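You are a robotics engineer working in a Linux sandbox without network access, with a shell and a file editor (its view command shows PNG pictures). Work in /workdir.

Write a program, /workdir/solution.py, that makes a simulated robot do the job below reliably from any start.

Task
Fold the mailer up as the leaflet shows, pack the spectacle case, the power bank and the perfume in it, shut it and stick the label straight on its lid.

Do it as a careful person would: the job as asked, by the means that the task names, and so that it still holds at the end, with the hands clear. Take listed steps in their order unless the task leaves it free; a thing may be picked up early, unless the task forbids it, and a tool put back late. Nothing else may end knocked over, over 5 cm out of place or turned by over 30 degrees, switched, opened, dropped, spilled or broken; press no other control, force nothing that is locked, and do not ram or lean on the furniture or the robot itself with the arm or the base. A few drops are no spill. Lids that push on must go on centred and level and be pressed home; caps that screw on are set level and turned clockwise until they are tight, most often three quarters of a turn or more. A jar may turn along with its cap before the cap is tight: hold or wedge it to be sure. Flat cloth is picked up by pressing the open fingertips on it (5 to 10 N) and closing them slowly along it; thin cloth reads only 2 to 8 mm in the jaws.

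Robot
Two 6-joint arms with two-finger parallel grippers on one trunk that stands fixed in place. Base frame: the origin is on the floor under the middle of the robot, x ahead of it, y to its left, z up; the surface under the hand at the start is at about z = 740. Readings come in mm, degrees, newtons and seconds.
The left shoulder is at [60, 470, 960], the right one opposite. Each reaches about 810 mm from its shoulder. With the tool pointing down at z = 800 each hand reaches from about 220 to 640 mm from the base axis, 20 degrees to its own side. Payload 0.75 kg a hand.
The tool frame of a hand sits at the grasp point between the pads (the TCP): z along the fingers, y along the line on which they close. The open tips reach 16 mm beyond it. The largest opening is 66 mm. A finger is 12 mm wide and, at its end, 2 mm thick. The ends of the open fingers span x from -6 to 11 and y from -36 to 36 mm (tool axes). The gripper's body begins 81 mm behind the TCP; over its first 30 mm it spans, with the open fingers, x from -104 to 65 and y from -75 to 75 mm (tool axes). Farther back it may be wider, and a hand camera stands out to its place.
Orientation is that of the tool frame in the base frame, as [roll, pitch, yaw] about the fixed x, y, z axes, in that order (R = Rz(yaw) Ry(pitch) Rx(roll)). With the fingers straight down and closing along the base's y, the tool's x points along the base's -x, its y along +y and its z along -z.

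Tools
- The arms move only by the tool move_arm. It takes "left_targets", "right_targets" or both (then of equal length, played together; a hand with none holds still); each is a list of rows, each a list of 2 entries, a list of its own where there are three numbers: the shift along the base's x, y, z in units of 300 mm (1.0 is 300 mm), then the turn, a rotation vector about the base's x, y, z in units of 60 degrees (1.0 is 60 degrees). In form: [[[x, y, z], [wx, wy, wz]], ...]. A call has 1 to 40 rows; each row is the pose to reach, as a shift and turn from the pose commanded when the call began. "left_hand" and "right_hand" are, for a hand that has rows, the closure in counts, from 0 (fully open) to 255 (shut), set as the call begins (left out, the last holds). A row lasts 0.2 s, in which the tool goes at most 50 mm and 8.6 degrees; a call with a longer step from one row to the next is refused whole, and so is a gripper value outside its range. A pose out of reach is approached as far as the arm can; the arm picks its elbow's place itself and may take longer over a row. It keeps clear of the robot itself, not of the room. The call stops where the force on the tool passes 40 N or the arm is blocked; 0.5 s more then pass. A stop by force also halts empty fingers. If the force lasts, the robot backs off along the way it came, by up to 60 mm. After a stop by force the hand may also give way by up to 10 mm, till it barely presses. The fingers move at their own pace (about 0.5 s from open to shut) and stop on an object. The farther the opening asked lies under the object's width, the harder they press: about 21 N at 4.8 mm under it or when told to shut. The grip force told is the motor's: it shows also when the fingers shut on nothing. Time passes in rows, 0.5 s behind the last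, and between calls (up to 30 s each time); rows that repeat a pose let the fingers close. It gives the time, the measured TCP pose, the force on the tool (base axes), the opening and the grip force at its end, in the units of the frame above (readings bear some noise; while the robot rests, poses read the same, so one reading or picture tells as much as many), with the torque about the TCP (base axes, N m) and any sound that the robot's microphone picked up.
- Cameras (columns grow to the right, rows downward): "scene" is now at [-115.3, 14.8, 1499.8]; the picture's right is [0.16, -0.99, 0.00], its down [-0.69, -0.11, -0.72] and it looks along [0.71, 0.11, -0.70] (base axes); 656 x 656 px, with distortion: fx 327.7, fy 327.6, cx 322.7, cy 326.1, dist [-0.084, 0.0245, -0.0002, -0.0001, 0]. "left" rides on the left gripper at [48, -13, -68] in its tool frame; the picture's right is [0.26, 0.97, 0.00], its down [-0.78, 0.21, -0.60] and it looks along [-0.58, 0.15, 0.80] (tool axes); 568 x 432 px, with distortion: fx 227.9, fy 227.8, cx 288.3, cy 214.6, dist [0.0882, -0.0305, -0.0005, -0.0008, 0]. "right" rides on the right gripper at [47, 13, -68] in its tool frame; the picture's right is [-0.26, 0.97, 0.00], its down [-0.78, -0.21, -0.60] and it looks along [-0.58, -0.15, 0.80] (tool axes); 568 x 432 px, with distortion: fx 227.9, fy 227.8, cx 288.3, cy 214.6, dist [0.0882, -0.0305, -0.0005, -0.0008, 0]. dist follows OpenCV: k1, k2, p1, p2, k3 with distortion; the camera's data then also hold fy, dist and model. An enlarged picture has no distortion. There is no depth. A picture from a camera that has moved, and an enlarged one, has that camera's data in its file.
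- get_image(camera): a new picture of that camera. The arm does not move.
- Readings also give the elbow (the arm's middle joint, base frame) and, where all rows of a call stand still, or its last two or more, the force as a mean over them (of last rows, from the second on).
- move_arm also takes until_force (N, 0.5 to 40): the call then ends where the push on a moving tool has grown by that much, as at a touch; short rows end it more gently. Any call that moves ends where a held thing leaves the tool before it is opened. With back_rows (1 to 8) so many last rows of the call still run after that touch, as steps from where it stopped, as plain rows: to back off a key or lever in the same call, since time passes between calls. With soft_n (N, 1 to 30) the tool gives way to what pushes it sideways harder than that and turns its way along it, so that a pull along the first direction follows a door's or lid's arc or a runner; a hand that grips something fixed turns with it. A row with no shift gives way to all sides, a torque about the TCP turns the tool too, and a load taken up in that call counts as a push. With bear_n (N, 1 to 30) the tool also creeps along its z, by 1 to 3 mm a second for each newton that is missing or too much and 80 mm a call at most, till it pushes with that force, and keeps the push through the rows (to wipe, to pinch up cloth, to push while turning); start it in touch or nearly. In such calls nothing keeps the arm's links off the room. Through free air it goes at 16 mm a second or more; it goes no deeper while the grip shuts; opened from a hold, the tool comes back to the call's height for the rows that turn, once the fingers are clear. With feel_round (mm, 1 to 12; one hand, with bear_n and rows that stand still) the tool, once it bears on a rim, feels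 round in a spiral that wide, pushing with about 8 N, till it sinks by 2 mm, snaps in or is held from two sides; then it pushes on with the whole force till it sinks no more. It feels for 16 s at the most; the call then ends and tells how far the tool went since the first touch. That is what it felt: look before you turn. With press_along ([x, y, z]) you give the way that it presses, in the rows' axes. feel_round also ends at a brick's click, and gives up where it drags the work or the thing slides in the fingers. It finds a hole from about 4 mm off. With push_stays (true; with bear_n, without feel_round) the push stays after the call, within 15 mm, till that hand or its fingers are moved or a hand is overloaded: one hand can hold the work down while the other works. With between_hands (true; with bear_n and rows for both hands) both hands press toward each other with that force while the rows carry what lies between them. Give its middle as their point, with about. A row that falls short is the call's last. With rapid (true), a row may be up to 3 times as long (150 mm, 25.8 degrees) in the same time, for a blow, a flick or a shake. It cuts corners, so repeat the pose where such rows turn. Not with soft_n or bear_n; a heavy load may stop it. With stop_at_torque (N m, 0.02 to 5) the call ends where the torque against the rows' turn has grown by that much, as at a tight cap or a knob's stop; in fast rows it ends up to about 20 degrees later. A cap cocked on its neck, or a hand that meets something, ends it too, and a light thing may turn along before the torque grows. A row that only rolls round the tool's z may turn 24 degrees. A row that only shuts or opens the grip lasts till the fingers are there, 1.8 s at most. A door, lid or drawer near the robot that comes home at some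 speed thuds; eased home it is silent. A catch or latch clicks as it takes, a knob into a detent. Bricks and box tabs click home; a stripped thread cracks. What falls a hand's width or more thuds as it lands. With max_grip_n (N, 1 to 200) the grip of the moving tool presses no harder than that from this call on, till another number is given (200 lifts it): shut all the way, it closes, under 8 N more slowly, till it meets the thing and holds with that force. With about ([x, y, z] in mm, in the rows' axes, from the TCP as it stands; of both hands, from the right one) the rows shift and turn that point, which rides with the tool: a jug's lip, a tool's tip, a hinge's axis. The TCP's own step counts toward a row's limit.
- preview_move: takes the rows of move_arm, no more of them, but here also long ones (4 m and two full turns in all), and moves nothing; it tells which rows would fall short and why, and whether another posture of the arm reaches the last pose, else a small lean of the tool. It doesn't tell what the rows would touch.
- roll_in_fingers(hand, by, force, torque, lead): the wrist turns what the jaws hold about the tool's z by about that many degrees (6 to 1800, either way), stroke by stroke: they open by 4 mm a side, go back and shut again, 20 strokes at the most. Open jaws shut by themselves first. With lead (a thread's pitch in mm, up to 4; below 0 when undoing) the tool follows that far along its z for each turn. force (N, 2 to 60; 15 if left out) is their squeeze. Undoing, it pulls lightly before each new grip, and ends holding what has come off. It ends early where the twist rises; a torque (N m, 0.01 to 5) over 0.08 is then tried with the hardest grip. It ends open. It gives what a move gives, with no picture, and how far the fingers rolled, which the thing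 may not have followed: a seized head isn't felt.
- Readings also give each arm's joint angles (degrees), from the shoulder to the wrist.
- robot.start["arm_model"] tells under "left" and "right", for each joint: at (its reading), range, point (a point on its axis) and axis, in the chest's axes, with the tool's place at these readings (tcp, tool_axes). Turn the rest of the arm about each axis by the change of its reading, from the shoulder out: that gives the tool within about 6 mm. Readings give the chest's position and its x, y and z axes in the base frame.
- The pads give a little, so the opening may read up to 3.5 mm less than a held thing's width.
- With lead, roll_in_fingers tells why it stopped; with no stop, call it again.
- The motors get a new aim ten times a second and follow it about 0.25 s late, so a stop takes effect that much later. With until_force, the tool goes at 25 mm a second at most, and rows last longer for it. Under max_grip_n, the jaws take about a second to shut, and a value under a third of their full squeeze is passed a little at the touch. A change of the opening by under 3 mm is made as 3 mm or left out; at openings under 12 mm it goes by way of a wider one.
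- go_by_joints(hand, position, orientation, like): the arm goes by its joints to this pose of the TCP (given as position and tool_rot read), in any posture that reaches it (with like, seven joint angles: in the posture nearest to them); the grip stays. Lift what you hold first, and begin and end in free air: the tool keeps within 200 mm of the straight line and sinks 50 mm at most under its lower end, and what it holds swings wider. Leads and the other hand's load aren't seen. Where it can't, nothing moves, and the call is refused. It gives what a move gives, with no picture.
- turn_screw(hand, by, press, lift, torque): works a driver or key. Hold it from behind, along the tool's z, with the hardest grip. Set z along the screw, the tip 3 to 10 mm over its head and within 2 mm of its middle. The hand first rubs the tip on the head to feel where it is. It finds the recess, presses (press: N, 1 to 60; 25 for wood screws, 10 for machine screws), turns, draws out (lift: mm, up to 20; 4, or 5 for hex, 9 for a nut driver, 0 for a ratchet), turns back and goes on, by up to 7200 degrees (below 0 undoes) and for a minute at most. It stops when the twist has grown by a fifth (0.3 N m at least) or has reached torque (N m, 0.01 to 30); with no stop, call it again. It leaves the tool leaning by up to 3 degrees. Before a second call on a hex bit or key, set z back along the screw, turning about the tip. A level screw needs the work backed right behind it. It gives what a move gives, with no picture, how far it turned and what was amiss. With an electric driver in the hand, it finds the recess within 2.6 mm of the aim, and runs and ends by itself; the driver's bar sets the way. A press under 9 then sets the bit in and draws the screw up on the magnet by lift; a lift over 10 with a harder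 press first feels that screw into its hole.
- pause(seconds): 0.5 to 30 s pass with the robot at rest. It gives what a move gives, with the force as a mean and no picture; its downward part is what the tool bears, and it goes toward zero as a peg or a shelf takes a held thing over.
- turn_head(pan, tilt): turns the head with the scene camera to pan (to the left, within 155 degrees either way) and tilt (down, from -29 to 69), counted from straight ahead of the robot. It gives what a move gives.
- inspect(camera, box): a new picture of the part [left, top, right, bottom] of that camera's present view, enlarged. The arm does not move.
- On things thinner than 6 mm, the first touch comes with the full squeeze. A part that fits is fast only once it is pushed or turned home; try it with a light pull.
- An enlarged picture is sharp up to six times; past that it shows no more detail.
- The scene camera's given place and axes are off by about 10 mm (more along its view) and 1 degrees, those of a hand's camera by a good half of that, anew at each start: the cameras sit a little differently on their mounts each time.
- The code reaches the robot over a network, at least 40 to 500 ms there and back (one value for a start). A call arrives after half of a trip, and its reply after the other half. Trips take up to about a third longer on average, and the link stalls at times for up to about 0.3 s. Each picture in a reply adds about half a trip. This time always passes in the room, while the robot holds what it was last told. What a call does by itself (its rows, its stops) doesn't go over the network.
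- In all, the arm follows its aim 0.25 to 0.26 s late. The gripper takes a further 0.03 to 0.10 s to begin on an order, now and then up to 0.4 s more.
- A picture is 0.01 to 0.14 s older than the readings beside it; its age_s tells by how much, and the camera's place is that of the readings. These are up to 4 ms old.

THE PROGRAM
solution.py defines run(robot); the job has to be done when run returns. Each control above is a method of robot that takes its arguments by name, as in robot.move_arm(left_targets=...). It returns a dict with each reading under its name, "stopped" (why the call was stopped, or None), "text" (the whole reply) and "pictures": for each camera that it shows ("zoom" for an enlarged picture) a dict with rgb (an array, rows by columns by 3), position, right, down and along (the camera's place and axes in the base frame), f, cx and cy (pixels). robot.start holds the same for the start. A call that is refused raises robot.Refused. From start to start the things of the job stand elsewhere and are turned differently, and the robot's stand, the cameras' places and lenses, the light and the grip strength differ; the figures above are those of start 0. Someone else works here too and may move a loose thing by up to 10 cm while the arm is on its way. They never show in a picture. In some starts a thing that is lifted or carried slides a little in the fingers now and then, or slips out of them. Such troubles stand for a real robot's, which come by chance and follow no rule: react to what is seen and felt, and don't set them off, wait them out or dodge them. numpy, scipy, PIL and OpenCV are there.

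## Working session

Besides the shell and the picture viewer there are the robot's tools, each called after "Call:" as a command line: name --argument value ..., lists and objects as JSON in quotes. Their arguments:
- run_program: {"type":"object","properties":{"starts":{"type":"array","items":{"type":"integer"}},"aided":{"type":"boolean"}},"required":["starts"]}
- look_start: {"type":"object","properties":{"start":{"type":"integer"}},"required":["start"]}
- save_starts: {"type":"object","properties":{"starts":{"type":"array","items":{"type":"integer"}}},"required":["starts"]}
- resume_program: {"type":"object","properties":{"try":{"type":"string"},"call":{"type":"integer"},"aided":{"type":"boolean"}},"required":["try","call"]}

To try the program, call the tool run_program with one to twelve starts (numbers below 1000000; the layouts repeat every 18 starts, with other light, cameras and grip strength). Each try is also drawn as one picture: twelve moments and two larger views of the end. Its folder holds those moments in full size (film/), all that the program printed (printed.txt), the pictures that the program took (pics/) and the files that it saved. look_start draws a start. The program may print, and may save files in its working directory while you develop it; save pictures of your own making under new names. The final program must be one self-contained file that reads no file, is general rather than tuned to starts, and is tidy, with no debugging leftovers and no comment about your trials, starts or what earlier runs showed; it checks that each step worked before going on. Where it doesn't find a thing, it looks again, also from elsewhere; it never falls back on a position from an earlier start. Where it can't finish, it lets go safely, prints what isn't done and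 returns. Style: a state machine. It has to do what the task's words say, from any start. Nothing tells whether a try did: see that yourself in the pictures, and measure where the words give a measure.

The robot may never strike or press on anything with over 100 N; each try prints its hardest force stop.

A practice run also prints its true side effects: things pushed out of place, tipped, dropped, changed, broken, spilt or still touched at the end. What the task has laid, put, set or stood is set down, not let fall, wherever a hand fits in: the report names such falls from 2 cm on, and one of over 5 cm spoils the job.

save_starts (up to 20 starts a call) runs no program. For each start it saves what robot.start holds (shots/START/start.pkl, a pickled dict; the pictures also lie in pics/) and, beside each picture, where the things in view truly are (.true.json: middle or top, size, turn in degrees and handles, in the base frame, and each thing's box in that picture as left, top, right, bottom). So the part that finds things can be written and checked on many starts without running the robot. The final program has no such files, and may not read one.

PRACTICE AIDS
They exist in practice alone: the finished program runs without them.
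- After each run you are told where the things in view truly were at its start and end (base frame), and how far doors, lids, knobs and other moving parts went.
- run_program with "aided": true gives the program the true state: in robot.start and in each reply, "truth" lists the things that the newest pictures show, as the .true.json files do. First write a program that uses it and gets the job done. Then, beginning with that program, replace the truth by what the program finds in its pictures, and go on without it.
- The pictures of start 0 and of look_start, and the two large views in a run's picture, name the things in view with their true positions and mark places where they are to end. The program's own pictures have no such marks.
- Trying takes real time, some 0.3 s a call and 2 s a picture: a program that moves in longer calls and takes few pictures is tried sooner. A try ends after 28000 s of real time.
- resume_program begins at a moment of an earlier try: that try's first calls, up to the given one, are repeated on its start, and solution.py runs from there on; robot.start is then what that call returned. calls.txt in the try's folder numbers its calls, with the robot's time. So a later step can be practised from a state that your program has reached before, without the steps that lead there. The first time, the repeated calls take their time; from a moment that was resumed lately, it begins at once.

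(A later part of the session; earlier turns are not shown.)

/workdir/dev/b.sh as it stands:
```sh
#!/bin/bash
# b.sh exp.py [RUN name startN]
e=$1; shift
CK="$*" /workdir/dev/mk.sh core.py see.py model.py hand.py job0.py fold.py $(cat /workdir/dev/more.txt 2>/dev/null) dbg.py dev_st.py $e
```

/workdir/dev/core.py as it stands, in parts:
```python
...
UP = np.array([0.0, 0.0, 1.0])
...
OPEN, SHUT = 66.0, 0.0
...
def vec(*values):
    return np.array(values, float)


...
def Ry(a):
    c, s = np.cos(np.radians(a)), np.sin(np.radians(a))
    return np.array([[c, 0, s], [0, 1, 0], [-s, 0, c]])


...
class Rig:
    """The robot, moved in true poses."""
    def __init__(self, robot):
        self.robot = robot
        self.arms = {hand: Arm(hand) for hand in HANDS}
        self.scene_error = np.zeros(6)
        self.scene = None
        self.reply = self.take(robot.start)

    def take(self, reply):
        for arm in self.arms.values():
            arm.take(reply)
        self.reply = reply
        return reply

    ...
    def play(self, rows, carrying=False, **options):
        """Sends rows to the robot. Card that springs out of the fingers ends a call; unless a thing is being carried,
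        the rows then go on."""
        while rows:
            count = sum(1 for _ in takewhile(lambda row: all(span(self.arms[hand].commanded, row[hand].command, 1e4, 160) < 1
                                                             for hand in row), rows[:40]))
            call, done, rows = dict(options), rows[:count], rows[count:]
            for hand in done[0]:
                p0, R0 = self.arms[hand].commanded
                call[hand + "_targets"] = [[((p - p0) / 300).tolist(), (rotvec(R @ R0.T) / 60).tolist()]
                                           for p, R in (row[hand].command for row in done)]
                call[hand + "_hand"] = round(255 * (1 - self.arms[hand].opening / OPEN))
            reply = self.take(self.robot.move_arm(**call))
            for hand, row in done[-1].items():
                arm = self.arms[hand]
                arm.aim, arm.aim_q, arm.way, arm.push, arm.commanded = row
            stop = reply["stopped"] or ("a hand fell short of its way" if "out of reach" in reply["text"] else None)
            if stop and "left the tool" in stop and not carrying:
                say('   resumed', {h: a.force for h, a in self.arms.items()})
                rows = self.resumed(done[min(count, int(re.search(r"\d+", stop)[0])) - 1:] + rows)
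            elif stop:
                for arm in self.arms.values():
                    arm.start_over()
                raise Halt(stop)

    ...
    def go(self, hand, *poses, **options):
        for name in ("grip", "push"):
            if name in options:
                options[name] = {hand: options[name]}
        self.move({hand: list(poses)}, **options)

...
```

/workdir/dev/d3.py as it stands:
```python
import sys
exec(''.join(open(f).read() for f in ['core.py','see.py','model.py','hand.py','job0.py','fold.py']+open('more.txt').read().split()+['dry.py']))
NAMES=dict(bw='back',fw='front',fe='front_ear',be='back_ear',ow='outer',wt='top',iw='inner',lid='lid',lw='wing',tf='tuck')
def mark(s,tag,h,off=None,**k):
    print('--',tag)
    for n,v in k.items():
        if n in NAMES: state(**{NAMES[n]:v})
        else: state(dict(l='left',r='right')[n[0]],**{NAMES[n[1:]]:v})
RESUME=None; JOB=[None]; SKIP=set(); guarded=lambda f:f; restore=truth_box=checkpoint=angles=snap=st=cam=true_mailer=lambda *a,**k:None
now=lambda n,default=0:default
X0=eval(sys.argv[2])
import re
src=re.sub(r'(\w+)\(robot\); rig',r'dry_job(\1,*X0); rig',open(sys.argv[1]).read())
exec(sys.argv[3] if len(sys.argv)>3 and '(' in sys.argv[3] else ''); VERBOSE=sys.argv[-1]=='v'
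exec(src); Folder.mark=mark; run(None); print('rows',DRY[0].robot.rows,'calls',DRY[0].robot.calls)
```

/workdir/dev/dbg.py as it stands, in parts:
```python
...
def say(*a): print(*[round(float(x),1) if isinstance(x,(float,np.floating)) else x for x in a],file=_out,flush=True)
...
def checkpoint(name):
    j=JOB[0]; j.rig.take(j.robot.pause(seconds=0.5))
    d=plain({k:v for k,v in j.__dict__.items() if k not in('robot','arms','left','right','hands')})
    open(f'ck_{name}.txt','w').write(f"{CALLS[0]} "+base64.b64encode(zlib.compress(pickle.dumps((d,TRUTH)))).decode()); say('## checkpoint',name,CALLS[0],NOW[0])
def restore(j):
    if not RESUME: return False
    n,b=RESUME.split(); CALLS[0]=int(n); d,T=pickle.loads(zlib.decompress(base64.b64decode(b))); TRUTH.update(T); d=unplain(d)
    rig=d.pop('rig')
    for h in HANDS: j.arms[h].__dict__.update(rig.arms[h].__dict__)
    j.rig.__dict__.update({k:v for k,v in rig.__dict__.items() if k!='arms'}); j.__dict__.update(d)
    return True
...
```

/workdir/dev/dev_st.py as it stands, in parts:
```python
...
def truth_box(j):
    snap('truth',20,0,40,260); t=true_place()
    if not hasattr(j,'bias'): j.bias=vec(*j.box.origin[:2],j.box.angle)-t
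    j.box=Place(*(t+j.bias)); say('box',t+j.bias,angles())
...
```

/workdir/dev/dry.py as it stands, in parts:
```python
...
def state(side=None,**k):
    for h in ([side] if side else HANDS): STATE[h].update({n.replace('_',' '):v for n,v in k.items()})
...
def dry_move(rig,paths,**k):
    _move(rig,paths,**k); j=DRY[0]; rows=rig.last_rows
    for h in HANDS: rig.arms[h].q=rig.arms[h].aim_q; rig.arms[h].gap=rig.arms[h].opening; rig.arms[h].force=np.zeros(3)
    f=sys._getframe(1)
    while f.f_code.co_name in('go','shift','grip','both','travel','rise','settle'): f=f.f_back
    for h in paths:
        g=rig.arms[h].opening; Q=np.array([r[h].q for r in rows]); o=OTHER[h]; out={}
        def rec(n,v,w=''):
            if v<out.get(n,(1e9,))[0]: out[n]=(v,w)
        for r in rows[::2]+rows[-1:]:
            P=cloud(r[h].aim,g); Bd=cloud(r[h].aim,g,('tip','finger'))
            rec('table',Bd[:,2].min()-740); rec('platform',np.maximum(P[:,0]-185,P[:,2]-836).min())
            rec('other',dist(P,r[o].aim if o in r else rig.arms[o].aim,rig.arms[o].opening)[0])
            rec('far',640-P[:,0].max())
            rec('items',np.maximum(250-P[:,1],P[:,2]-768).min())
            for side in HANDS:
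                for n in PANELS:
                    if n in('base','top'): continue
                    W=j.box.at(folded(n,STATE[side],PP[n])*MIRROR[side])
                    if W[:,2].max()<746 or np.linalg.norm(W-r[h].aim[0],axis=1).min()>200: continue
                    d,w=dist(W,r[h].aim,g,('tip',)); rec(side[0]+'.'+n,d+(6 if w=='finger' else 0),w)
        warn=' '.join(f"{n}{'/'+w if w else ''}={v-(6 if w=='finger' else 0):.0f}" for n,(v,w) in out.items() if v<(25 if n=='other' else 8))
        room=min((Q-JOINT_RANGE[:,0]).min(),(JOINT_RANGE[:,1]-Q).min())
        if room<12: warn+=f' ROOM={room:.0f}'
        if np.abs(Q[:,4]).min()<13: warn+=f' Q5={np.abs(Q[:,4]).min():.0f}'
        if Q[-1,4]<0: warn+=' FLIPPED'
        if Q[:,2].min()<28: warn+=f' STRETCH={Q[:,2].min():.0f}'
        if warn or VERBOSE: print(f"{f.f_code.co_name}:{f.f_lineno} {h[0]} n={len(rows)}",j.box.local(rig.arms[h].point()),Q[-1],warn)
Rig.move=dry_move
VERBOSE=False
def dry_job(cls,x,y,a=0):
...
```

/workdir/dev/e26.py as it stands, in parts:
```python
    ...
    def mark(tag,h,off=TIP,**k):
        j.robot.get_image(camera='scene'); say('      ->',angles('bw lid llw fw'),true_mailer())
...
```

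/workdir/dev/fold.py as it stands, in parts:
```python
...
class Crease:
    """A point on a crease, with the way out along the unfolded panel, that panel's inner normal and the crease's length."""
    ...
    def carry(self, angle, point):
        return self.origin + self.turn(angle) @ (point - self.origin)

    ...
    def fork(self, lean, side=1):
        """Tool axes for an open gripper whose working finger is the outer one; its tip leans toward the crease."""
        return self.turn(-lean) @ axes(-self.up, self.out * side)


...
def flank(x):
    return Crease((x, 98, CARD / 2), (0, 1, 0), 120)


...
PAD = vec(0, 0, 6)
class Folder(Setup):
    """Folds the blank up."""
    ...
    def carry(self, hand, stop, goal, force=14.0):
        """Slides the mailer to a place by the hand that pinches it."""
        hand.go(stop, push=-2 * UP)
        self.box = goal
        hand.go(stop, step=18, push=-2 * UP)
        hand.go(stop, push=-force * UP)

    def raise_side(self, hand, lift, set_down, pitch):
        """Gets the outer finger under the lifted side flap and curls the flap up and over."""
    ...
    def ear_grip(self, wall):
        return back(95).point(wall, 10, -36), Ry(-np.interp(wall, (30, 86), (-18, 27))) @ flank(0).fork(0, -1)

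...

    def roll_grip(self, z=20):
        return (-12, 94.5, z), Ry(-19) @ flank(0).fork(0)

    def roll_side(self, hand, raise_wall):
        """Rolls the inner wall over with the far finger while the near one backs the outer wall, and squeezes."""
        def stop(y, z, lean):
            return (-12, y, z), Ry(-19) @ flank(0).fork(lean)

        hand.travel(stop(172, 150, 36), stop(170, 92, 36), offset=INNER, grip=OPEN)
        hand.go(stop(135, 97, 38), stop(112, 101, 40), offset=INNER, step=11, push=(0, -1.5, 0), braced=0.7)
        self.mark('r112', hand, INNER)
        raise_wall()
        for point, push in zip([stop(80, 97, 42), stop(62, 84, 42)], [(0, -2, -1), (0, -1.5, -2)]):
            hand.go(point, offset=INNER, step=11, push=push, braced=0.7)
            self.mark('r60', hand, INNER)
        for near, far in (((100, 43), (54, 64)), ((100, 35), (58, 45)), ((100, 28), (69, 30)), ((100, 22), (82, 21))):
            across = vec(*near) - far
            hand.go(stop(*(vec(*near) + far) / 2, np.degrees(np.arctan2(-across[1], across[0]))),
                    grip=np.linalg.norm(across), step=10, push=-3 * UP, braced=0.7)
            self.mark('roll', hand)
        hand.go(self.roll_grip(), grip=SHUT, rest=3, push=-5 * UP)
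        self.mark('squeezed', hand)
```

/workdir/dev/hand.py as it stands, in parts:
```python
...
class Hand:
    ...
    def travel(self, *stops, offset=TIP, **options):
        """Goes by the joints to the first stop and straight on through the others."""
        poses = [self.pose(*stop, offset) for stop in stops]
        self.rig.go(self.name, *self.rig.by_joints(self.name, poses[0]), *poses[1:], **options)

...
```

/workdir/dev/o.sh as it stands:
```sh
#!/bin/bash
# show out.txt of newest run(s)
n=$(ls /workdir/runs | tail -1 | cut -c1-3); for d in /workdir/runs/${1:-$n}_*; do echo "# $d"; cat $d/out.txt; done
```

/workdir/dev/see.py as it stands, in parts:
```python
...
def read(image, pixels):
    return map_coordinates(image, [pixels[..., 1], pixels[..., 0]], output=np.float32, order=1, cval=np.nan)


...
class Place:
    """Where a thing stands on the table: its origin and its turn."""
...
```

View /workdir/pics/v.png

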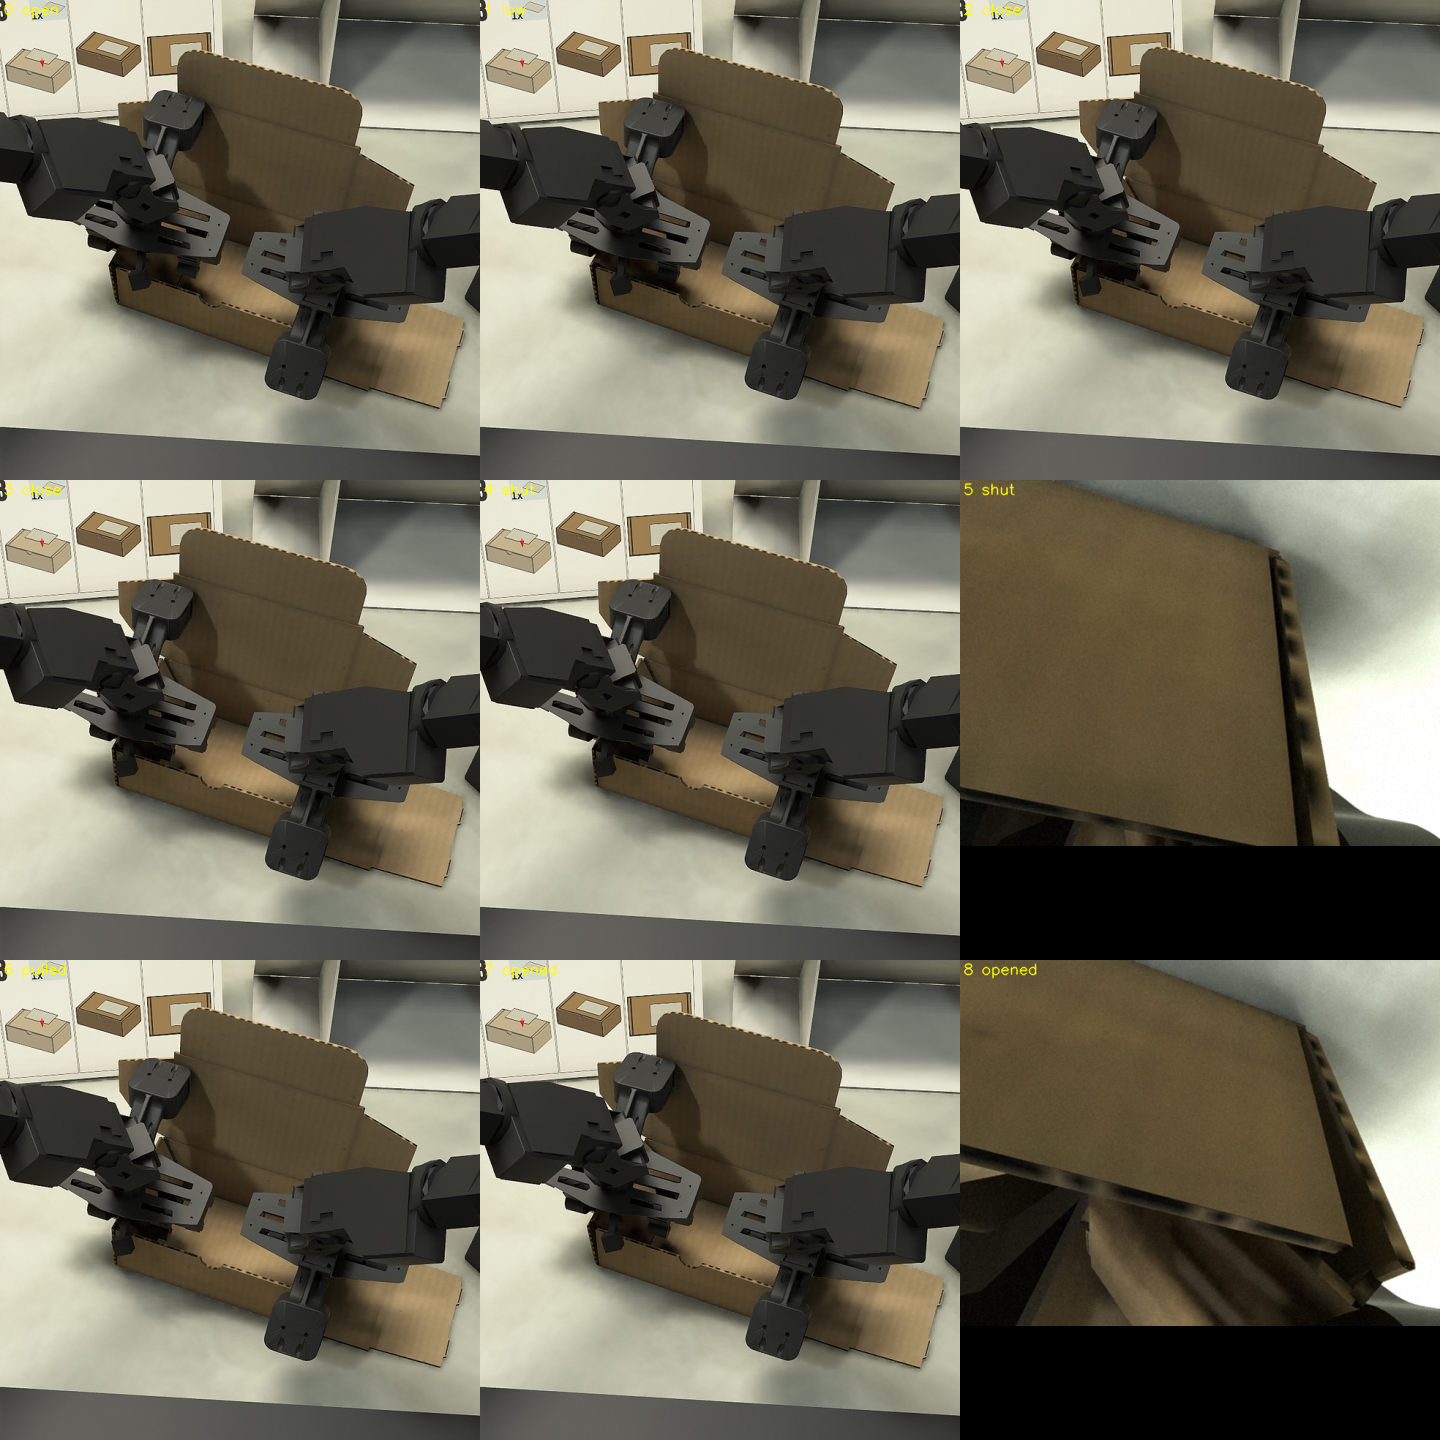

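```bash
cd /workdir/dev
cat > e27.py <<'E'
@guarded
def run(robot):
    j=JOB[0]=Folder(robot); rig=j.rig; L,R=j.hands; restore(j)
    def at(lean,z=25,y=93.5): return (-7,y,z),Ry(-19)@flank(0).fork(lean)
    for lean in (0,5,10,15,8,0,-8):
        L.go(at(lean),rest=2,turn=3); j.mark(f'lean{lean}',L)
    checkpoint('g')
    L.go(at(0,25,90),grip=30,rest=2); j.mark('opened',L)
E
./b.sh e27.py 047 f start5
```

```text
resume 047_start5 call 251
```

Call:
resume_program --try "047_start5" --call 251 --aided true

```text
start 5: the program ran to its end; ended at 399 s after 17 calls; force stops 0; side effects: lp box is still touched; lp box right back ear is still touched; lp box right side is still touched; lp box flap is still touched; picture: runs/050_start5/film.png
truly, at the start (base frame, mm): mailer middle [298.0, 5.0, 741.0], turned -68.0 degrees; spectacle case middle [339.0, 521.0, 753.0], turned 92.0 degrees; mailer inside top [302.0, 6.0, 743.0], turned -68.0 degrees; power bank middle [429.0, 335.0, 750.0], turned 102.0 degrees; perfume middle [271.0, 335.0, 753.0], turned -89.0 degrees; label middle [349.0, -355.0, 815.0], turned -51.0 degrees; mailer right outer wall middle [346.0, -116.0, 741.0], turned to -0.0 degrees (shut 90.0, open 0.0); mailer back wall middle [383.0, 38.0, 741.0], turned to -0.0 degrees (shut 90.0, open 0.0); mailer right back ear middle [426.0, -75.0, 741.0], turned to 0.0 degrees (shut 90.0, open 0.0); mailer right wall top middle [359.0, -148.0, 741.0], turned to 0.0 degrees (shut 90.0, open 0.0); mailer front wall middle [214.0, -28.0, 741.0], turned to 0.0 degrees (shut 90.0, open 0.0); mailer right front ear middle [260.0, -141.0, 741.0], turned to -0.0 degrees (shut 90.0, open 0.0); mailer right inner wall middle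 [372.0, -180.0, 741.0], turned to 0.0 degrees (shut 90.0, open 0.0); mailer right lid wing middle [506.0, -31.0, 741.0], turned to 0.0 degrees (shut 90.0, open 0.0); mailer lid middle [465.0, 71.0, 741.0], turned to -0.0 degrees (shut 90.0, open 0.0); mailer left back ear middle [336.0, 151.0, 741.0], turned to 0.0 degrees (shut 90.0, open 0.0)
truly, at the end (base frame, mm): mailer middle [391.0, -4.0, 741.0], turned -109.0 degrees; spectacle case middle [339.0, 521.0, 753.0], turned 92.0 degrees; mailer inside top [395.0, -6.0, 743.0], turned -109.0 degrees; power bank middle [429.0, 335.0, 750.0], turned 102.0 degrees; perfume middle [271.0, 335.0, 753.0], turned -89.0 degrees; label middle [349.0, -355.0, 815.0], turned -51.0 degrees; mailer left inner wall middle [421.0, 82.0, 775.0], turned to 99.4 degrees (shut 90.0, open 0.0); mailer left outer wall middle [423.0, 89.0, 773.0], turned to 89.6 degrees (shut 90.0, open 0.0); mailer right back ear middle [392.0, -106.0, 773.0], turned to 89.1 degrees (shut 90.0, open 0.0); mailer left front ear middle [390.0, 97.0, 773.0], turned to 89.5 degrees (shut 90.0, open 0.0); mailer left wall top middle [422.0, 86.0, 805.0], turned to 79.9 degrees (shut 90.0, open 0.0); mailer right outer wall middle [349.0, -127.0, 742.0], turned to 0.5 degrees (shut 90.0, open 0.0); mailer right wall top middle [337.0, -160.0, 742.0], turned to 0.2 degrees (shut 90.0, open 0.0); mailer front wall middle [334.0, 15.0, 773.0], turned to 87.7 degrees (shut 90.0, open 0.0); mailer back wall middle [448.0, -24.0, 773.0], turned to 87.1 degrees (shut 90.0, open 0.0); mailer right inner wall middle [326.0, -193.0, 743.0], turned to -0.0 degrees (shut 90.0, open 0.0)
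truly, parts that move: mailer right outer wall turns from 90 (shut) to 0 (open) degrees: -0 at the start, -0 to 0.9 on the way, 0.5 at the end; mailer back wall turns from 90 (shut) to 0 (open) degrees: -0 at the start, -0 to 87.2 on the way, 87.1 at the end; mailer right back ear turns from 90 (shut) to 0 (open) degrees: 0 at the start, 0 to 89.3 on the way, 89.1 at the end; mailer right wall top turns from 90 (shut) to 0 (open) degrees: 0 at the start, 0 to 0.2 on the way, 0.2 at the end; mailer front wall turns from 90 (shut) to 0 (open) degrees: 0 at the start, 0 to 89.2 on the way, 87.7 at the end; mailer right front ear turns from 90 (shut) to 0 (open) degrees: -0 at the start, -0 to -0 on the way, -0 at the end; mailer right inner wall turns from 90 (shut) to 0 (open) degrees: 0 at the start, 0 to 0 on the way, -0 at the end; mailer right lid wing turns from 90 (shut) to 0 (open) degrees: 0 at the start, 0 to 0 on the way, 0 at the end
```

```bash
cd /workdir/dev; ./o.sh | sed 's/[a-z]*=-\?[0-9]*? //g' | cut -c1-420
```

```text
# /workdir/runs/050_start5
lean0 l [-3.5 92.7 29. ] F [-4.5  2.9 -0.2] g 18.4 bw=87 fw=89 lfe=90 liw=83 low=89 lwt=84 rbe=89 row=1 [390.  -4. -19.] t 1
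lean5 l [-2.2 95.4 26.6] F [ 2.7 -1.2  2. ] g 13.6 bw=87 fw=89 lfe=90 liw=100 llw=5 low=89 lwt=73 rbe=89 [390.  -4. -19.] t 0
lean10 l [-2.  95.8 26.7] F [ 3.5 -1.6  1.9] g 12.1 bw=87 lfe=90 liw=108 llw=5 low=90 lwt=69 rbe=89 [390.  -4. -19.] t 0
lean15 l [-2.  94.1 26.8] F [ 5.5 -4.2  1.6] g 15.5 bw=87 lfe=90 liw=108 llw=5 low=90 lwt=64 rbe=89 [390.  -4. -19.] t 0
lean8 l [-2.3 95.8 26.2] F [-6.2  5.1  6.3] g 11.9 bw=87 lfe=90 liw=106 llw=5 low=90 lwt=70 rbe=89 [390.  -4. -19.] t 0
lean0 l [-1.3 97.7 25.6] F [-2.5  2.4  6.4] g 8.3 bw=87 lfe=90 liw=108 llw=4 low=90 lwt=72 rbe=89 [390.  -4. -19.] t 0
   TEXT 264 heard: click, click
lean-8 l [-0.8 97.7 26.7] F [-7.2  7.4  6.2] g 9.5 bw=87 fw=87 lfe=90 liw=100 low=90 lwt=80 rbe=89 [391.  -4. -19.] t 0
## checkpoint g 266 397.9
opened l [-4.5 89.1 21. ] F [ 3.4 -4.1 -3.1] g 29.6 bw=87 fw=88 lfe=90 liw=99 low=90 lwt=80 rbe=89 [391.  -4. -19.] t 0
real 62 robot 399.3 calls 268
```

```bash
cd /workdir/dev
python3 - <<'E'
s=open('core.py').read()
s=s.replace('''        self.scene = None
        self.reply''','''        self.scene = None
        self.clicks = 0
        self.reply''')
s=s.replace('''        self.reply = reply
        return reply''','''        self.clicks += sum(line.count("click") for line in reply["text"].splitlines() if line.startswith("heard"))
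        self.reply = reply
        return reply''')
s=s.replace("                say('   resumed', {h: a.force for h, a in self.arms.items()})\n","")
open('core.py','w').write(s)
s=open('fold.py').read()
s=s.replace('''    def roll_grip(self, z=20):
        return (-12, 94.5, z), Ry(-19) @ flank(0).fork(0)
''','''    def roll_grip(self, lean=0, pitch=19):
        return (-8, 94.5, 25), Ry(-pitch) @ flank(0).fork(lean)
''')
s=s.replace('''        hand.go(self.roll_grip(), grip=SHUT, rest=3, push=-5 * UP)
        self.mark('squeezed', hand)
''','''        hand.go(self.roll_grip(), grip=SHUT, rest=3)
        self.mark('squeezed', hand)

    def latch(self, hand):
        """Rocks the pinched roll: leaning out lifts the tabs over the base, leaning in sinks them into their slots."""
        heard = self.rig.clicks
        for lean in (8, 0, -9, 11, 0, -12):
            hand.go(self.roll_grip(lean), rest=2, turn=3)
            self.mark(f'lean{lean}', hand)
            if self.rig.clicks >= heard + 2:
                break
        hand.go(self.roll_grip(), turn=3)
''')
s=s.replace('''    def roll_grip(''','''    def leave_back_ear(self, hand):
        point, R = self.ear_grip(86)
        hand.go((point + UP * 3, R), offset=PAD)
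        hand.go((point + UP * 3, R), offset=PAD, grip=24, rest=1)
        hand.go((point - R[:, 2] * 70, R), (point - R[:, 2] * 90 + vec(0, 50, 30), R), offset=PAD)

    def roll_grip(''')
open('fold.py','w').write(s)
E
cat > e28.py <<'E'
def dry(*a,**k):
    if 'state' in globals(): state(*a,**k)
@guarded
def run(robot):
    j=JOB[0]=Folder(robot); rig=j.rig; L,R=j.hands
    if not restore(j):
        j.stage=6; L.travel(j.roll_grip(),grip=SHUT); R.travel(j.ear_grip(86),offset=PAD,grip=SHUT); print('=====')
    def ck(n): j.stage+=1; checkpoint(n)
    if j.stage==6:
        truth_box(j); j.latch(L); L.go(j.roll_grip(),push=-8*UP); j.leave_back_ear(R); j.mark('left',L)
        j.carry(L,j.roll_grip(),Place(390,125,16),10); truth_box(j); ck('g')
    if j.stage==7:
        hinge=Crease((0,99.4,0),(0,-1,0),0); p,Rw=j.roll_grip()
        j.raise_side(R,lambda:L.go((hinge.carry(7,vec(*p)),j.roll_grip(14)[1]),step=12),lambda:(L.go((p,Rw),step=10,turn=4),L.go((p,Rw),push=-14*UP)),19)
        dry('right',outer=47,top=31,inner=15); truth_box(j); ck('h')
    if j.stage==8:
        j.carry(L,j.roll_grip(),Place(390,75,16)); truth_box(j)
        j.roll_side(R,lambda:dry('right',outer=90,top=90,inner=90)); j.latch(R); ck('i')
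E
python3 d3.py e28.py 390,-5,-16 "state(back=88,front=90,lid=5,front_ear=90,back_ear=90);state('left',outer=90,top=90,inner=90,wing=6)" v
```

```text
run:7 l n=16 [-8. 95. 25.] [ 52.  37.  93. -19.  36.  50.] l.lid/block=-0 l.outer/finger=-1 l.wing/block=-3 l.tuck/block=6 l.front ear/finger=2 l.inner/finger=-1
run:7 r n=28 [ 28. -95.   5.] [ 59.  41.  93. -38.  45. -78.] r.wing/rail=-15 r.lid/rail=-16 r.tuck/rail=-7 r.back ear/finger=-5
=====
latch:1083 l n=3 [-8. 95. 25.] [49. 35. 97. -7. 27. 38.] l.lid/block=-0 l.tuck/block=6 l.front ear/finger=-1 l.outer/finger=-0 l.inner/finger=-5 l.wing/block=-5
-- lean8
latch:1083 l n=3 [-8. 95. 25.] [ 52.  37.  93. -19.  36.  50.] l.lid/block=-0 l.tuck/block=6 l.front ear/finger=1 l.outer/finger=-1 l.inner/finger=-3 l.wing/block=-4
-- lean0
latch:1083 l n=3 [-8. 95. 25.] [ 55.  41.  86. -26.  47.  58.] other=18 l.lid/block=-2 l.tuck/block=6 l.front ear/finger=-2 l.outer/finger=-5 l.inner/finger=-0 l.wing/block=-2
-- lean-9
latch:1083 l n=7 [-8. 95. 25.] [48. 35. 99. -1. 24. 31.] other=23 l.lid/block=-0 l.tuck/block=6 l.front ear/finger=-2 l.outer/finger=-3 l.inner/finger=-6 l.wing/block=-5
-- lean11
latch:1083 l n=4 [-8. 95. 25.] [ 52.  37.  93. -19.  36.  50.] l.lid/block=-0 l.tuck/block=6 l.front ear/finger=-1 l.outer/finger=-1 l.inner/finger=-5 l.wing/block=-5
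-- lean0
latch:1083 l n=4 [-8. 94. 25.] [ 56.  42.  84. -28.  51.  60.] other=12 l.lid/block=-2 l.tuck/block=6 l.front ear/finger=-4 l.outer/finger=-6 l.inner/finger=-1 l.wing/block=-2
-- lean-12
latch:1087 l n=4 [-8. 95. 25.] [ 52.  37.  93. -19.  36.  50.] other=18 l.lid/block=-2 l.tuck/block=6 l.front ear/finger=-2 l.outer/finger=-5 l.inner/finger=-1 l.wing/block=-3
run:10 l n=3 [-8. 95. 25.] [ 52.  37.  93. -19.  36.  50.] l.lid/block=-0 l.tuck/block=6 l.front ear/finger=2 l.outer/finger=-1 l.inner/finger=-1 l.wing/block=-3
leave_back_ear:1052 r n=1 [ 28. -95.   8.] [ 59.  41.  93. -38.  46. -78.] r.lid/cam=7 r.wing/cam=8
leave_back_ear:1053 r n=1 [ 28. -95.   8.] [ 59.  41.  93. -38.  46. -78.] r.lid/cam=7 r.wing/cam=8
leave_back_ear:1054 r n=4 [ -13. -145.  115.] [ 63.  20. 106. -34.  54. -81.] 
-- left
carry:1009 l n=2 [-8. 95. 25.] [ 52.  37.  93. -19.  36.  50.] l.lid/block=-0 l.tuck/block=6 l.front ear/finger=2 l.outer/finger=-1 l.inner/finger=-1 l.wing/block=-3
carry:1011 l n=8 [-8. 94. 25.] [ 50.  24. 119. -33.  33.  93.] l.lid/block=-9 l.tuck/block=-5 l.front ear/finger=-3 l.outer/finger=-1 l.inner/finger=-6 l.wing/block=-3 r.lid/block=-11 r.tuck/block=-7
carry:1012 l n=3 [-8. 94. 25.] [ 50.  24. 119. -33.  33.  93.] l.lid/block=-0 l.tuck/block=6 l.front ear/finger=2 l.outer/finger=-1 l.inner/finger=-1 l.wing/block=-3
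<lambda>:14 l n=4 [-8. 98. 25.] [ 46.  20. 130. -47.  13. 104.] l.lid/block=-0 l.tuck/block=6 l.front ear/finger=-4 l.outer/finger=-5 l.inner/finger=-5 l.wing/block=-7 Q5=13
raise_side:1020 r n=26 [ -10. -212.   23.] [ 33.  46.  82.  44.  50. -11.] 
raise_side:1022 r n=5 [ -10. -186.   30.] [36. 46. 79. 43. 50. -7.] 
-- under
<lambda>:14 l n=4 [-8. 94. 25.] [ 50.  24. 119. -33.  33.  93.] l.lid/block=-0 l.tuck/block=6 l.front ear/finger=-4 l.outer/finger=-2 l.inner/finger=-5 l.wing/block=-5
<lambda>:14 l n=5 [-8. 94. 25.] [ 50.  24. 119. -33.  33.  93.] l.lid/block=-0 l.tuck/block=6 l.front ear/finger=2 l.outer/finger=-1 l.inner/finger=-1 l.wing/block=-3
-- down
raise_side:1028 r n=24 [-16. -30.  84.] [55. 46. 71. 30. 31. 12.] other=19 r.tuck/block=1
raise_side:1028 l n=24 [-8. 94. 25.] [ 50.  24. 119. -33.  33.  93.] other=17 l.lid/block=-0 l.tuck/block=6 l.front ear/finger=2 l.outer/finger=-1 l.inner/finger=-1 l.wing/block=-3
-- curled
raise_side:1030 r n=10 [ -13. -137.  169.] [43. 32. 76. 34. 53.  8.] r.tuck/block=2
raise_side:1030 l n=10 [-8. 94. 25.] [ 50.  24. 119. -33.  33.  93.] other=24 l.lid/block=-0 l.tuck/block=6 l.front ear/finger=2 l.outer/finger=-1 l.inner/finger=-1 l.wing/block=-3
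-- side
carry:1009 l n=4 [-8. 94. 25.] [ 50.  24. 119. -33.  33.  93.] l.lid/block=-0 l.tuck/block=6 l.front ear/finger=2 l.outer/finger=-1 l.inner/finger=-1 l.wing/block=-3
carry:1011 l n=3 [-8. 95. 25.] [ 55.  29. 109. -29.  39.  93.] l.lid/block=-0 l.tuck/block=6 l.front ear/finger=2 l.outer/finger=-1 l.inner/finger=-1 l.wing/block=-11
carry:1012 l n=4 [-8. 95. 25.] [ 55.  29. 109. -29.  39.  93.] l.lid/block=-0 l.tuck/block=6 l.front ear/finger=2 l.outer/finger=-1 l.inner/finger=-1 l.wing/block=-3
roll_side:1064 r n=6 [  -5. -198.   73.] [ 31.  31. 104.  62.  34. -41.] 
roll_side:1065 r n=7 [  -5. -138.   80.] [ 37.  33.  99.  66.  34. -39.] r.inner/finger=-0
roll_side:1065 l n=7 [-8. 95. 25.] [ 55.  29. 109. -29.  39.  93.] l.lid/block=-0 l.tuck/block=6 l.front ear/finger=2 l.outer/finger=-1 l.inner/finger=-1 l.wing/block=-3
-- r112
roll_side:1069 r n=3 [  -5. -105.   75.] [ 40.  36.  95.  69.  33. -39.] 
roll_side:1069 l n=3 [-8. 95. 25.] [ 55.  29. 109. -29.  39.  93.] l.lid/block=-0 l.tuck/block=6 l.front ear/finger=2 l.outer/finger=-1 l.inner/finger=-1 l.wing/block=-3
-- r60
roll_side:1069 r n=3 [ -5. -87.  62.] [ 42.  39.  93.  70.  32. -39.] 
roll_side:1069 l n=3 [-8. 95. 25.] [ 55.  29. 109. -29.  39.  93.] l.lid/block=-0 l.tuck/block=6 l.front ear/finger=2 l.outer/finger=-1 l.inner/finger=-1 l.wing/block=-3
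-- r60
roll_side:1073 r n=3 [-12. -77.  54.] [50. 38. 88. 24. 26. 11.] 
roll_side:1073 l n=3 [-8. 95. 25.] [ 55.  29. 109. -29.  39.  93.] l.lid/block=-0 l.tuck/block=6 l.front ear/finger=2 l.outer/finger=-1 l.inner/finger=-1 l.wing/block=-3
-- roll
roll_side:1073 r n=2 [-12. -79.  40.] [54. 41. 82. -1. 33. 37.] r.lid/block=3 r.tuck/block=5 r.wing/block=2
roll_side:1073 l n=2 [-8. 95. 25.] [ 55.  29. 109. -29.  39.  93.] l.lid/block=-0 l.tuck/block=6 l.front ear/finger=2 l.outer/finger=-1 l.inner/finger=-1 l.wing/block=-3
-- roll
roll_side:1073 r n=2 [-12. -84.  29.] [ 57.  45.  76. -14.  42.  49.] r.lid/block=3 r.tuck/block=7 r.wing/block=2
roll_side:1073 l n=2 [-8. 95. 25.] [ 55.  29. 109. -29.  39.  93.] l.lid/block=-0 l.tuck/block=6 l.front ear/finger=2 l.outer/finger=-1 l.inner/finger=-1 l.wing/block=-3
-- roll
roll_side:1073 r n=1 [-12. -91.  22.] [ 59.  48.  72. -20.  50.  55.] other=23 r.lid/block=3 r.wing/block=4
roll_side:1073 l n=1 [-8. 95. 25.] [ 55.  29. 109. -29.  39.  93.] other=23 l.lid/block=-0 l.tuck/block=6 l.front ear/finger=2 l.outer/finger=-1 l.inner/finger=-1 l.wing/block=-3
-- roll
roll_side:1076 r n=1 [ -8. -94.  25.] [ 57.  46.  74. -17.  46.  52.] r.lid/block=-0 r.tuck/block=6 r.front ear/finger=2 r.outer/finger=-1 r.inner/finger=-1 r.wing/block=-1
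-- squeezed
latch:1083 r n=3 [ -8. -94.  25.] [54. 43. 81. -9. 36. 43.] r.lid/block=-0 r.tuck/block=6 r.front ear/finger=-1 r.outer/finger=-0 r.inner/finger=-5 r.wing/block=-1
-- lean8
latch:1083 r n=3 [ -8. -94.  25.] [ 57.  46.  74. -17.  46.  52.] r.lid/block=-0 r.tuck/block=6 r.front ear/finger=1 r.outer/finger=-1 r.inner/finger=-3 r.wing/block=-1
-- lean0
latch:1083 r n=4 [ -8. -94.  25.] [ 60.  51.  65. -23.  58.  57.] other=15 r.lid/block=-2 r.tuck/block=6 r.front ear/finger=-2 r.outer/finger=-5 r.inner/finger=-1 r.wing/block=-1
-- lean-9
latch:1083 r n=7 [ -8. -94.  25.] [53. 43. 83. -4. 33. 39.] other=20 r.lid/block=-0 r.tuck/block=6 r.front ear/finger=-2 r.outer/finger=-3 r.inner/finger=-6 r.wing/block=-2
-- lean11
latch:1083 r n=4 [ -8. -94.  25.] [ 57.  46.  74. -17.  46.  52.] r.lid/block=-0 r.tuck/block=6 r.front ear/finger=-1 r.outer/finger=-1 r.inner/finger=-5 r.wing/block=-1
-- lean0
latch:1083 r n=5 [ -8. -95.  25.] [ 60.  53.  62. -25.  62.  58.] other=10 r.lid/block=-2 r.tuck/block=6 r.front ear/finger=-4 r.outer/finger=-6 r.inner/finger=-1 r.wing/block=-1
-- lean-12
latch:1087 r n=5 [ -8. -94.  25.] [ 57.  46.  74. -17.  46.  52.] other=14 r.lid/block=-2 r.tuck/block=6 r.front ear/finger=-2 r.outer/finger=-6 r.inner/finger=-1 r.wing/block=-1
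rows 270 calls 43
```

```bash
cd /workdir/dev; python3 - <<'E'
s=open('dry.py').read()
s=s.replace("if v<(25 if n=='other' else 8))","if v<(20 if n=='other' else FINGER_OK if w=='finger' else 5))")
s=s.replace("        if warn or VERBOSE:","        key=(h,tuple(re.sub(r'=.*','',w) for w in warn.split())); same=LAST.get(h)==key; LAST[h]=key\n        if (warn and not same) or (VERBOSE and h==list(paths)[0]):")
s=s.replace("VERBOSE=False","VERBOSE=False; LAST={}; FINGER_OK=0")
open('dry.py','w').write(s)
s=open('d3.py').read()
s=s.replace("    print('--',tag)\n","    if VERBOSE: print('--',tag)\n")
open('d3.py','w').write(s)
s=open('fold.py').read()
s=s.replace("def roll_grip(self, lean=0, pitch=19):","def roll_grip(self, lean=0, pitch=22):")
s=s.replace("return (-12, y, z), Ry(-19) @ flank(0).fork(lean)","return (-10, y, z), Ry(-22) @ flank(0).fork(lean)")
s=s.replace('''        hand.go(stop, push=-2 * UP)
        self.box = goal
        hand.go(stop, step=18, push=-2 * UP)''','''        hand.go(stop, push=-2 * UP)
        self.box = goal
        hand.go(stop, step=18, turn=5, push=-2 * UP)''')
open('fold.py','w').write(s)
E
sed -i 's/^    if not restore(j):/    if restore(j): j.stage=max(j.stage,6); rig.clicks=0\n    else:/' e28.py
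python3 d3.py e28.py 390,-5,-16 "state(back=88,front=90,lid=5,front_ear=90,back_ear=90);state('left',outer=90,top=90,inner=90,wing=6)"; ./b.sh e28.py 047 f start5
```

```text
run:8 l n=16 [-8. 95. 25.] [ 53.  37.  95. -25.  33.  56.] l.wing/block=3
run:8 r n=28 [ 28. -95.   5.] [ 59.  41.  93. -38.  45. -78.] r.wing/rail=-15 r.lid/rail=-16 r.tuck/rail=-7
=====
latch:1083 l n=4 [-8. 94. 25.] [ 56.  40.  89. -31.  44.  63.] other=18 l.lid/block=5 l.wing/block=4
latch:1083 l n=7 [-8. 94. 25.] [ 49.  34. 101.  -6.  20.  36.] l.inner/finger=-6 l.wing/block=-0
latch:1083 l n=4 [-8. 95. 25.] [ 53.  37.  95. -25.  33.  56.] l.wing/block=-0
latch:1083 l n=4 [-8. 94. 25.] [ 57.  41.  86. -32.  48.  65.] other=12 l.lid/block=3 l.wing/block=4
run:11 l n=3 [-8. 95. 25.] [ 53.  37.  95. -25.  33.  56.] l.wing/block=3
carry:1011 l n=8 [-8. 94. 25.] [ 52.  24. 120. -39.  33. 100.] l.lid/block=-5 l.tuck/block=0 l.inner/finger=-6 l.wing/block=2 r.lid/block=-6 r.tuck/block=-3
carry:1012 l n=3 [-8. 94. 25.] [ 52.  24. 120. -39.  33. 100.] l.wing/block=3
raise_side:1028 r n=24 [-16. -30.  84.] [55. 46. 71. 30. 31. 12.] other=19 r.tuck/block=1
raise_side:1028 l n=24 [-8. 94. 25.] [ 52.  24. 120. -39.  33. 100.] other=17 l.wing/block=3
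raise_side:1030 r n=10 [ -13. -137.  169.] [43. 32. 76. 34. 53.  8.] r.tuck/block=2
raise_side:1030 l n=10 [-8. 94. 25.] [ 52.  24. 120. -39.  33. 100.] l.wing/block=3
latch:1083 r n=3 [ -8. -94.  25.] [ 55.  43.  84. -14.  32.  48.] r.wing/block=5
latch:1083 r n=4 [ -8. -94.  25.] [ 60.  50.  69. -27.  55.  61.] other=15 r.lid/block=5
latch:1083 r n=7 [ -8. -94.  25.] [54. 42. 86. -9. 29. 43.] r.inner/finger=-6 r.wing/block=4
latch:1083 r n=4 [ -8. -94.  25.] [ 58.  46.  77. -22.  42.  56.] r.wing/block=5
latch:1083 r n=4 [ -8. -94.  25.] [ 61.  52.  65. -28.  59.  61.] other=10 r.lid/block=3
rows 271 calls 43
resume 047_start5 call 251
```

Call:
resume_program --try "047_start5" --call 251 --aided true

```text
start 5: the program ran to its end; ended at 461 s after 69 calls; force stops 0; side effects: lp box right side is still touched; lp box right inner is still touched; lp box left side is still touched; lp box left inner is still touched; lp box flap is still touched; picture: runs/051_start5/film.png
truly, at the start (base frame, mm): mailer middle [298.0, 5.0, 741.0], turned -68.0 degrees; spectacle case middle [339.0, 521.0, 753.0], turned 92.0 degrees; mailer inside top [302.0, 6.0, 743.0], turned -68.0 degrees; power bank middle [429.0, 335.0, 750.0], turned 102.0 degrees; perfume middle [271.0, 335.0, 753.0], turned -89.0 degrees; label middle [349.0, -355.0, 815.0], turned -51.0 degrees; mailer right outer wall middle [346.0, -116.0, 741.0], turned to -0.0 degrees (shut 90.0, open 0.0); mailer back wall middle [383.0, 38.0, 741.0], turned to -0.0 degrees (shut 90.0, open 0.0); mailer right back ear middle [426.0, -75.0, 741.0], turned to 0.0 degrees (shut 90.0, open 0.0); mailer right wall top middle [359.0, -148.0, 741.0], turned to 0.0 degrees (shut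 90.0, open 0.0); mailer front wall middle [214.0, -28.0, 741.0], turned to 0.0 degrees (shut 90.0, open 0.0); mailer right front ear middle [260.0, -141.0, 741.0], turned to -0.0 degrees (shut 90.0, open 0.0); mailer right inner wall middle [372.0, -180.0, 741.0], turned to 0.0 degrees (shut 90.0, open 0.0); mailer right lid wing middle [506.0, -31.0, 741.0], turned to 0.0 degrees (shut 90.0, open 0.0); mailer lid middle [465.0, 71.0, 741.0], turned to -0.0 degrees (shut 90.0, open 0.0); mailer left back ear middle [336.0, 151.0, 741.0], turned to 0.0 degrees (shut 90.0, open 0.0)
truly, at the end (base frame, mm): mailer middle [387.0, 67.0, 741.0], turned -75.0 degrees; spectacle case middle [339.0, 521.0, 753.0], turned 92.0 degrees; mailer inside top [391.0, 68.0, 743.0], turned -75.0 degrees; power bank middle [429.0, 335.0, 750.0], turned 102.0 degrees; perfume middle [271.0, 335.0, 753.0], turned -89.0 degrees; label middle [349.0, -355.0, 815.0], turned -51.0 degrees; mailer left inner wall middle [363.0, 156.0, 774.0], turned to 98.7 degrees (shut 90.0, open 0.0); mailer left outer wall middle [361.0, 162.0, 773.0], turned to 89.9 degrees (shut 90.0, open 0.0); mailer right inner wall middle [412.0, -22.0, 775.0], turned to 100.2 degrees (shut 90.0, open 0.0); mailer right outer wall middle [414.0, -28.0, 773.0], turned to 89.7 degrees (shut 90.0, open 0.0); mailer right front ear middle [381.0, -34.0, 772.0], turned to 89.5 degrees (shut 90.0, open 0.0); mailer left front ear middle [330.0, 150.0, 772.0], turned to 89.6 degrees (shut 90.0, open 0.0); mailer left wall top middle [362.0, 159.0, 805.0], turned to 81.6 degrees (shut 90.0, open 0.0); mailer right wall top middle [413.0, -25.0, 805.0], turned to 80.1 degrees (shut 90.0, open 0.0); mailer front wall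 middle [330.0, 51.0, 773.0], turned to 88.6 degrees (shut 90.0, open 0.0); mailer left lid wing middle [412.0, 188.0, 862.0], turned to 5.9 degrees (shut 90.0, open 0.0)
truly, parts that move: mailer right outer wall turns from 90 (shut) to 0 (open) degrees: -0 at the start, -12.2 to 90.4 on the way, 89.7 at the end; mailer back wall turns from 90 (shut) to 0 (open) degrees: -0 at the start, -0 to 87.2 on the way, 86.8 at the end; mailer right back ear turns from 90 (shut) to 0 (open) degrees: 0 at the start, 0 to 90 on the way, 89.5 at the end; mailer right wall top turns from 90 (shut) to 0 (open) degrees: 0 at the start, -2.5 to 99.5 on the way, 80.1 at the end; mailer front wall turns from 90 (shut) to 0 (open) degrees: 0 at the start, 0 to 89.2 on the way, 88.6 at the end; mailer right front ear turns from 90 (shut) to 0 (open) degrees: -0 at the start, -0 to 90 on the way, 89.5 at the end; mailer right inner wall turns from 90 (shut) to 0 (open) degrees: 0 at the start, -1.4 to 108.5 on the way, 100.2 at the end; mailer right lid wing turns from 90 (shut) to 0 (open) degrees: 0 at the start, 0 to 0.1 on the way, 0.1 at the end
```

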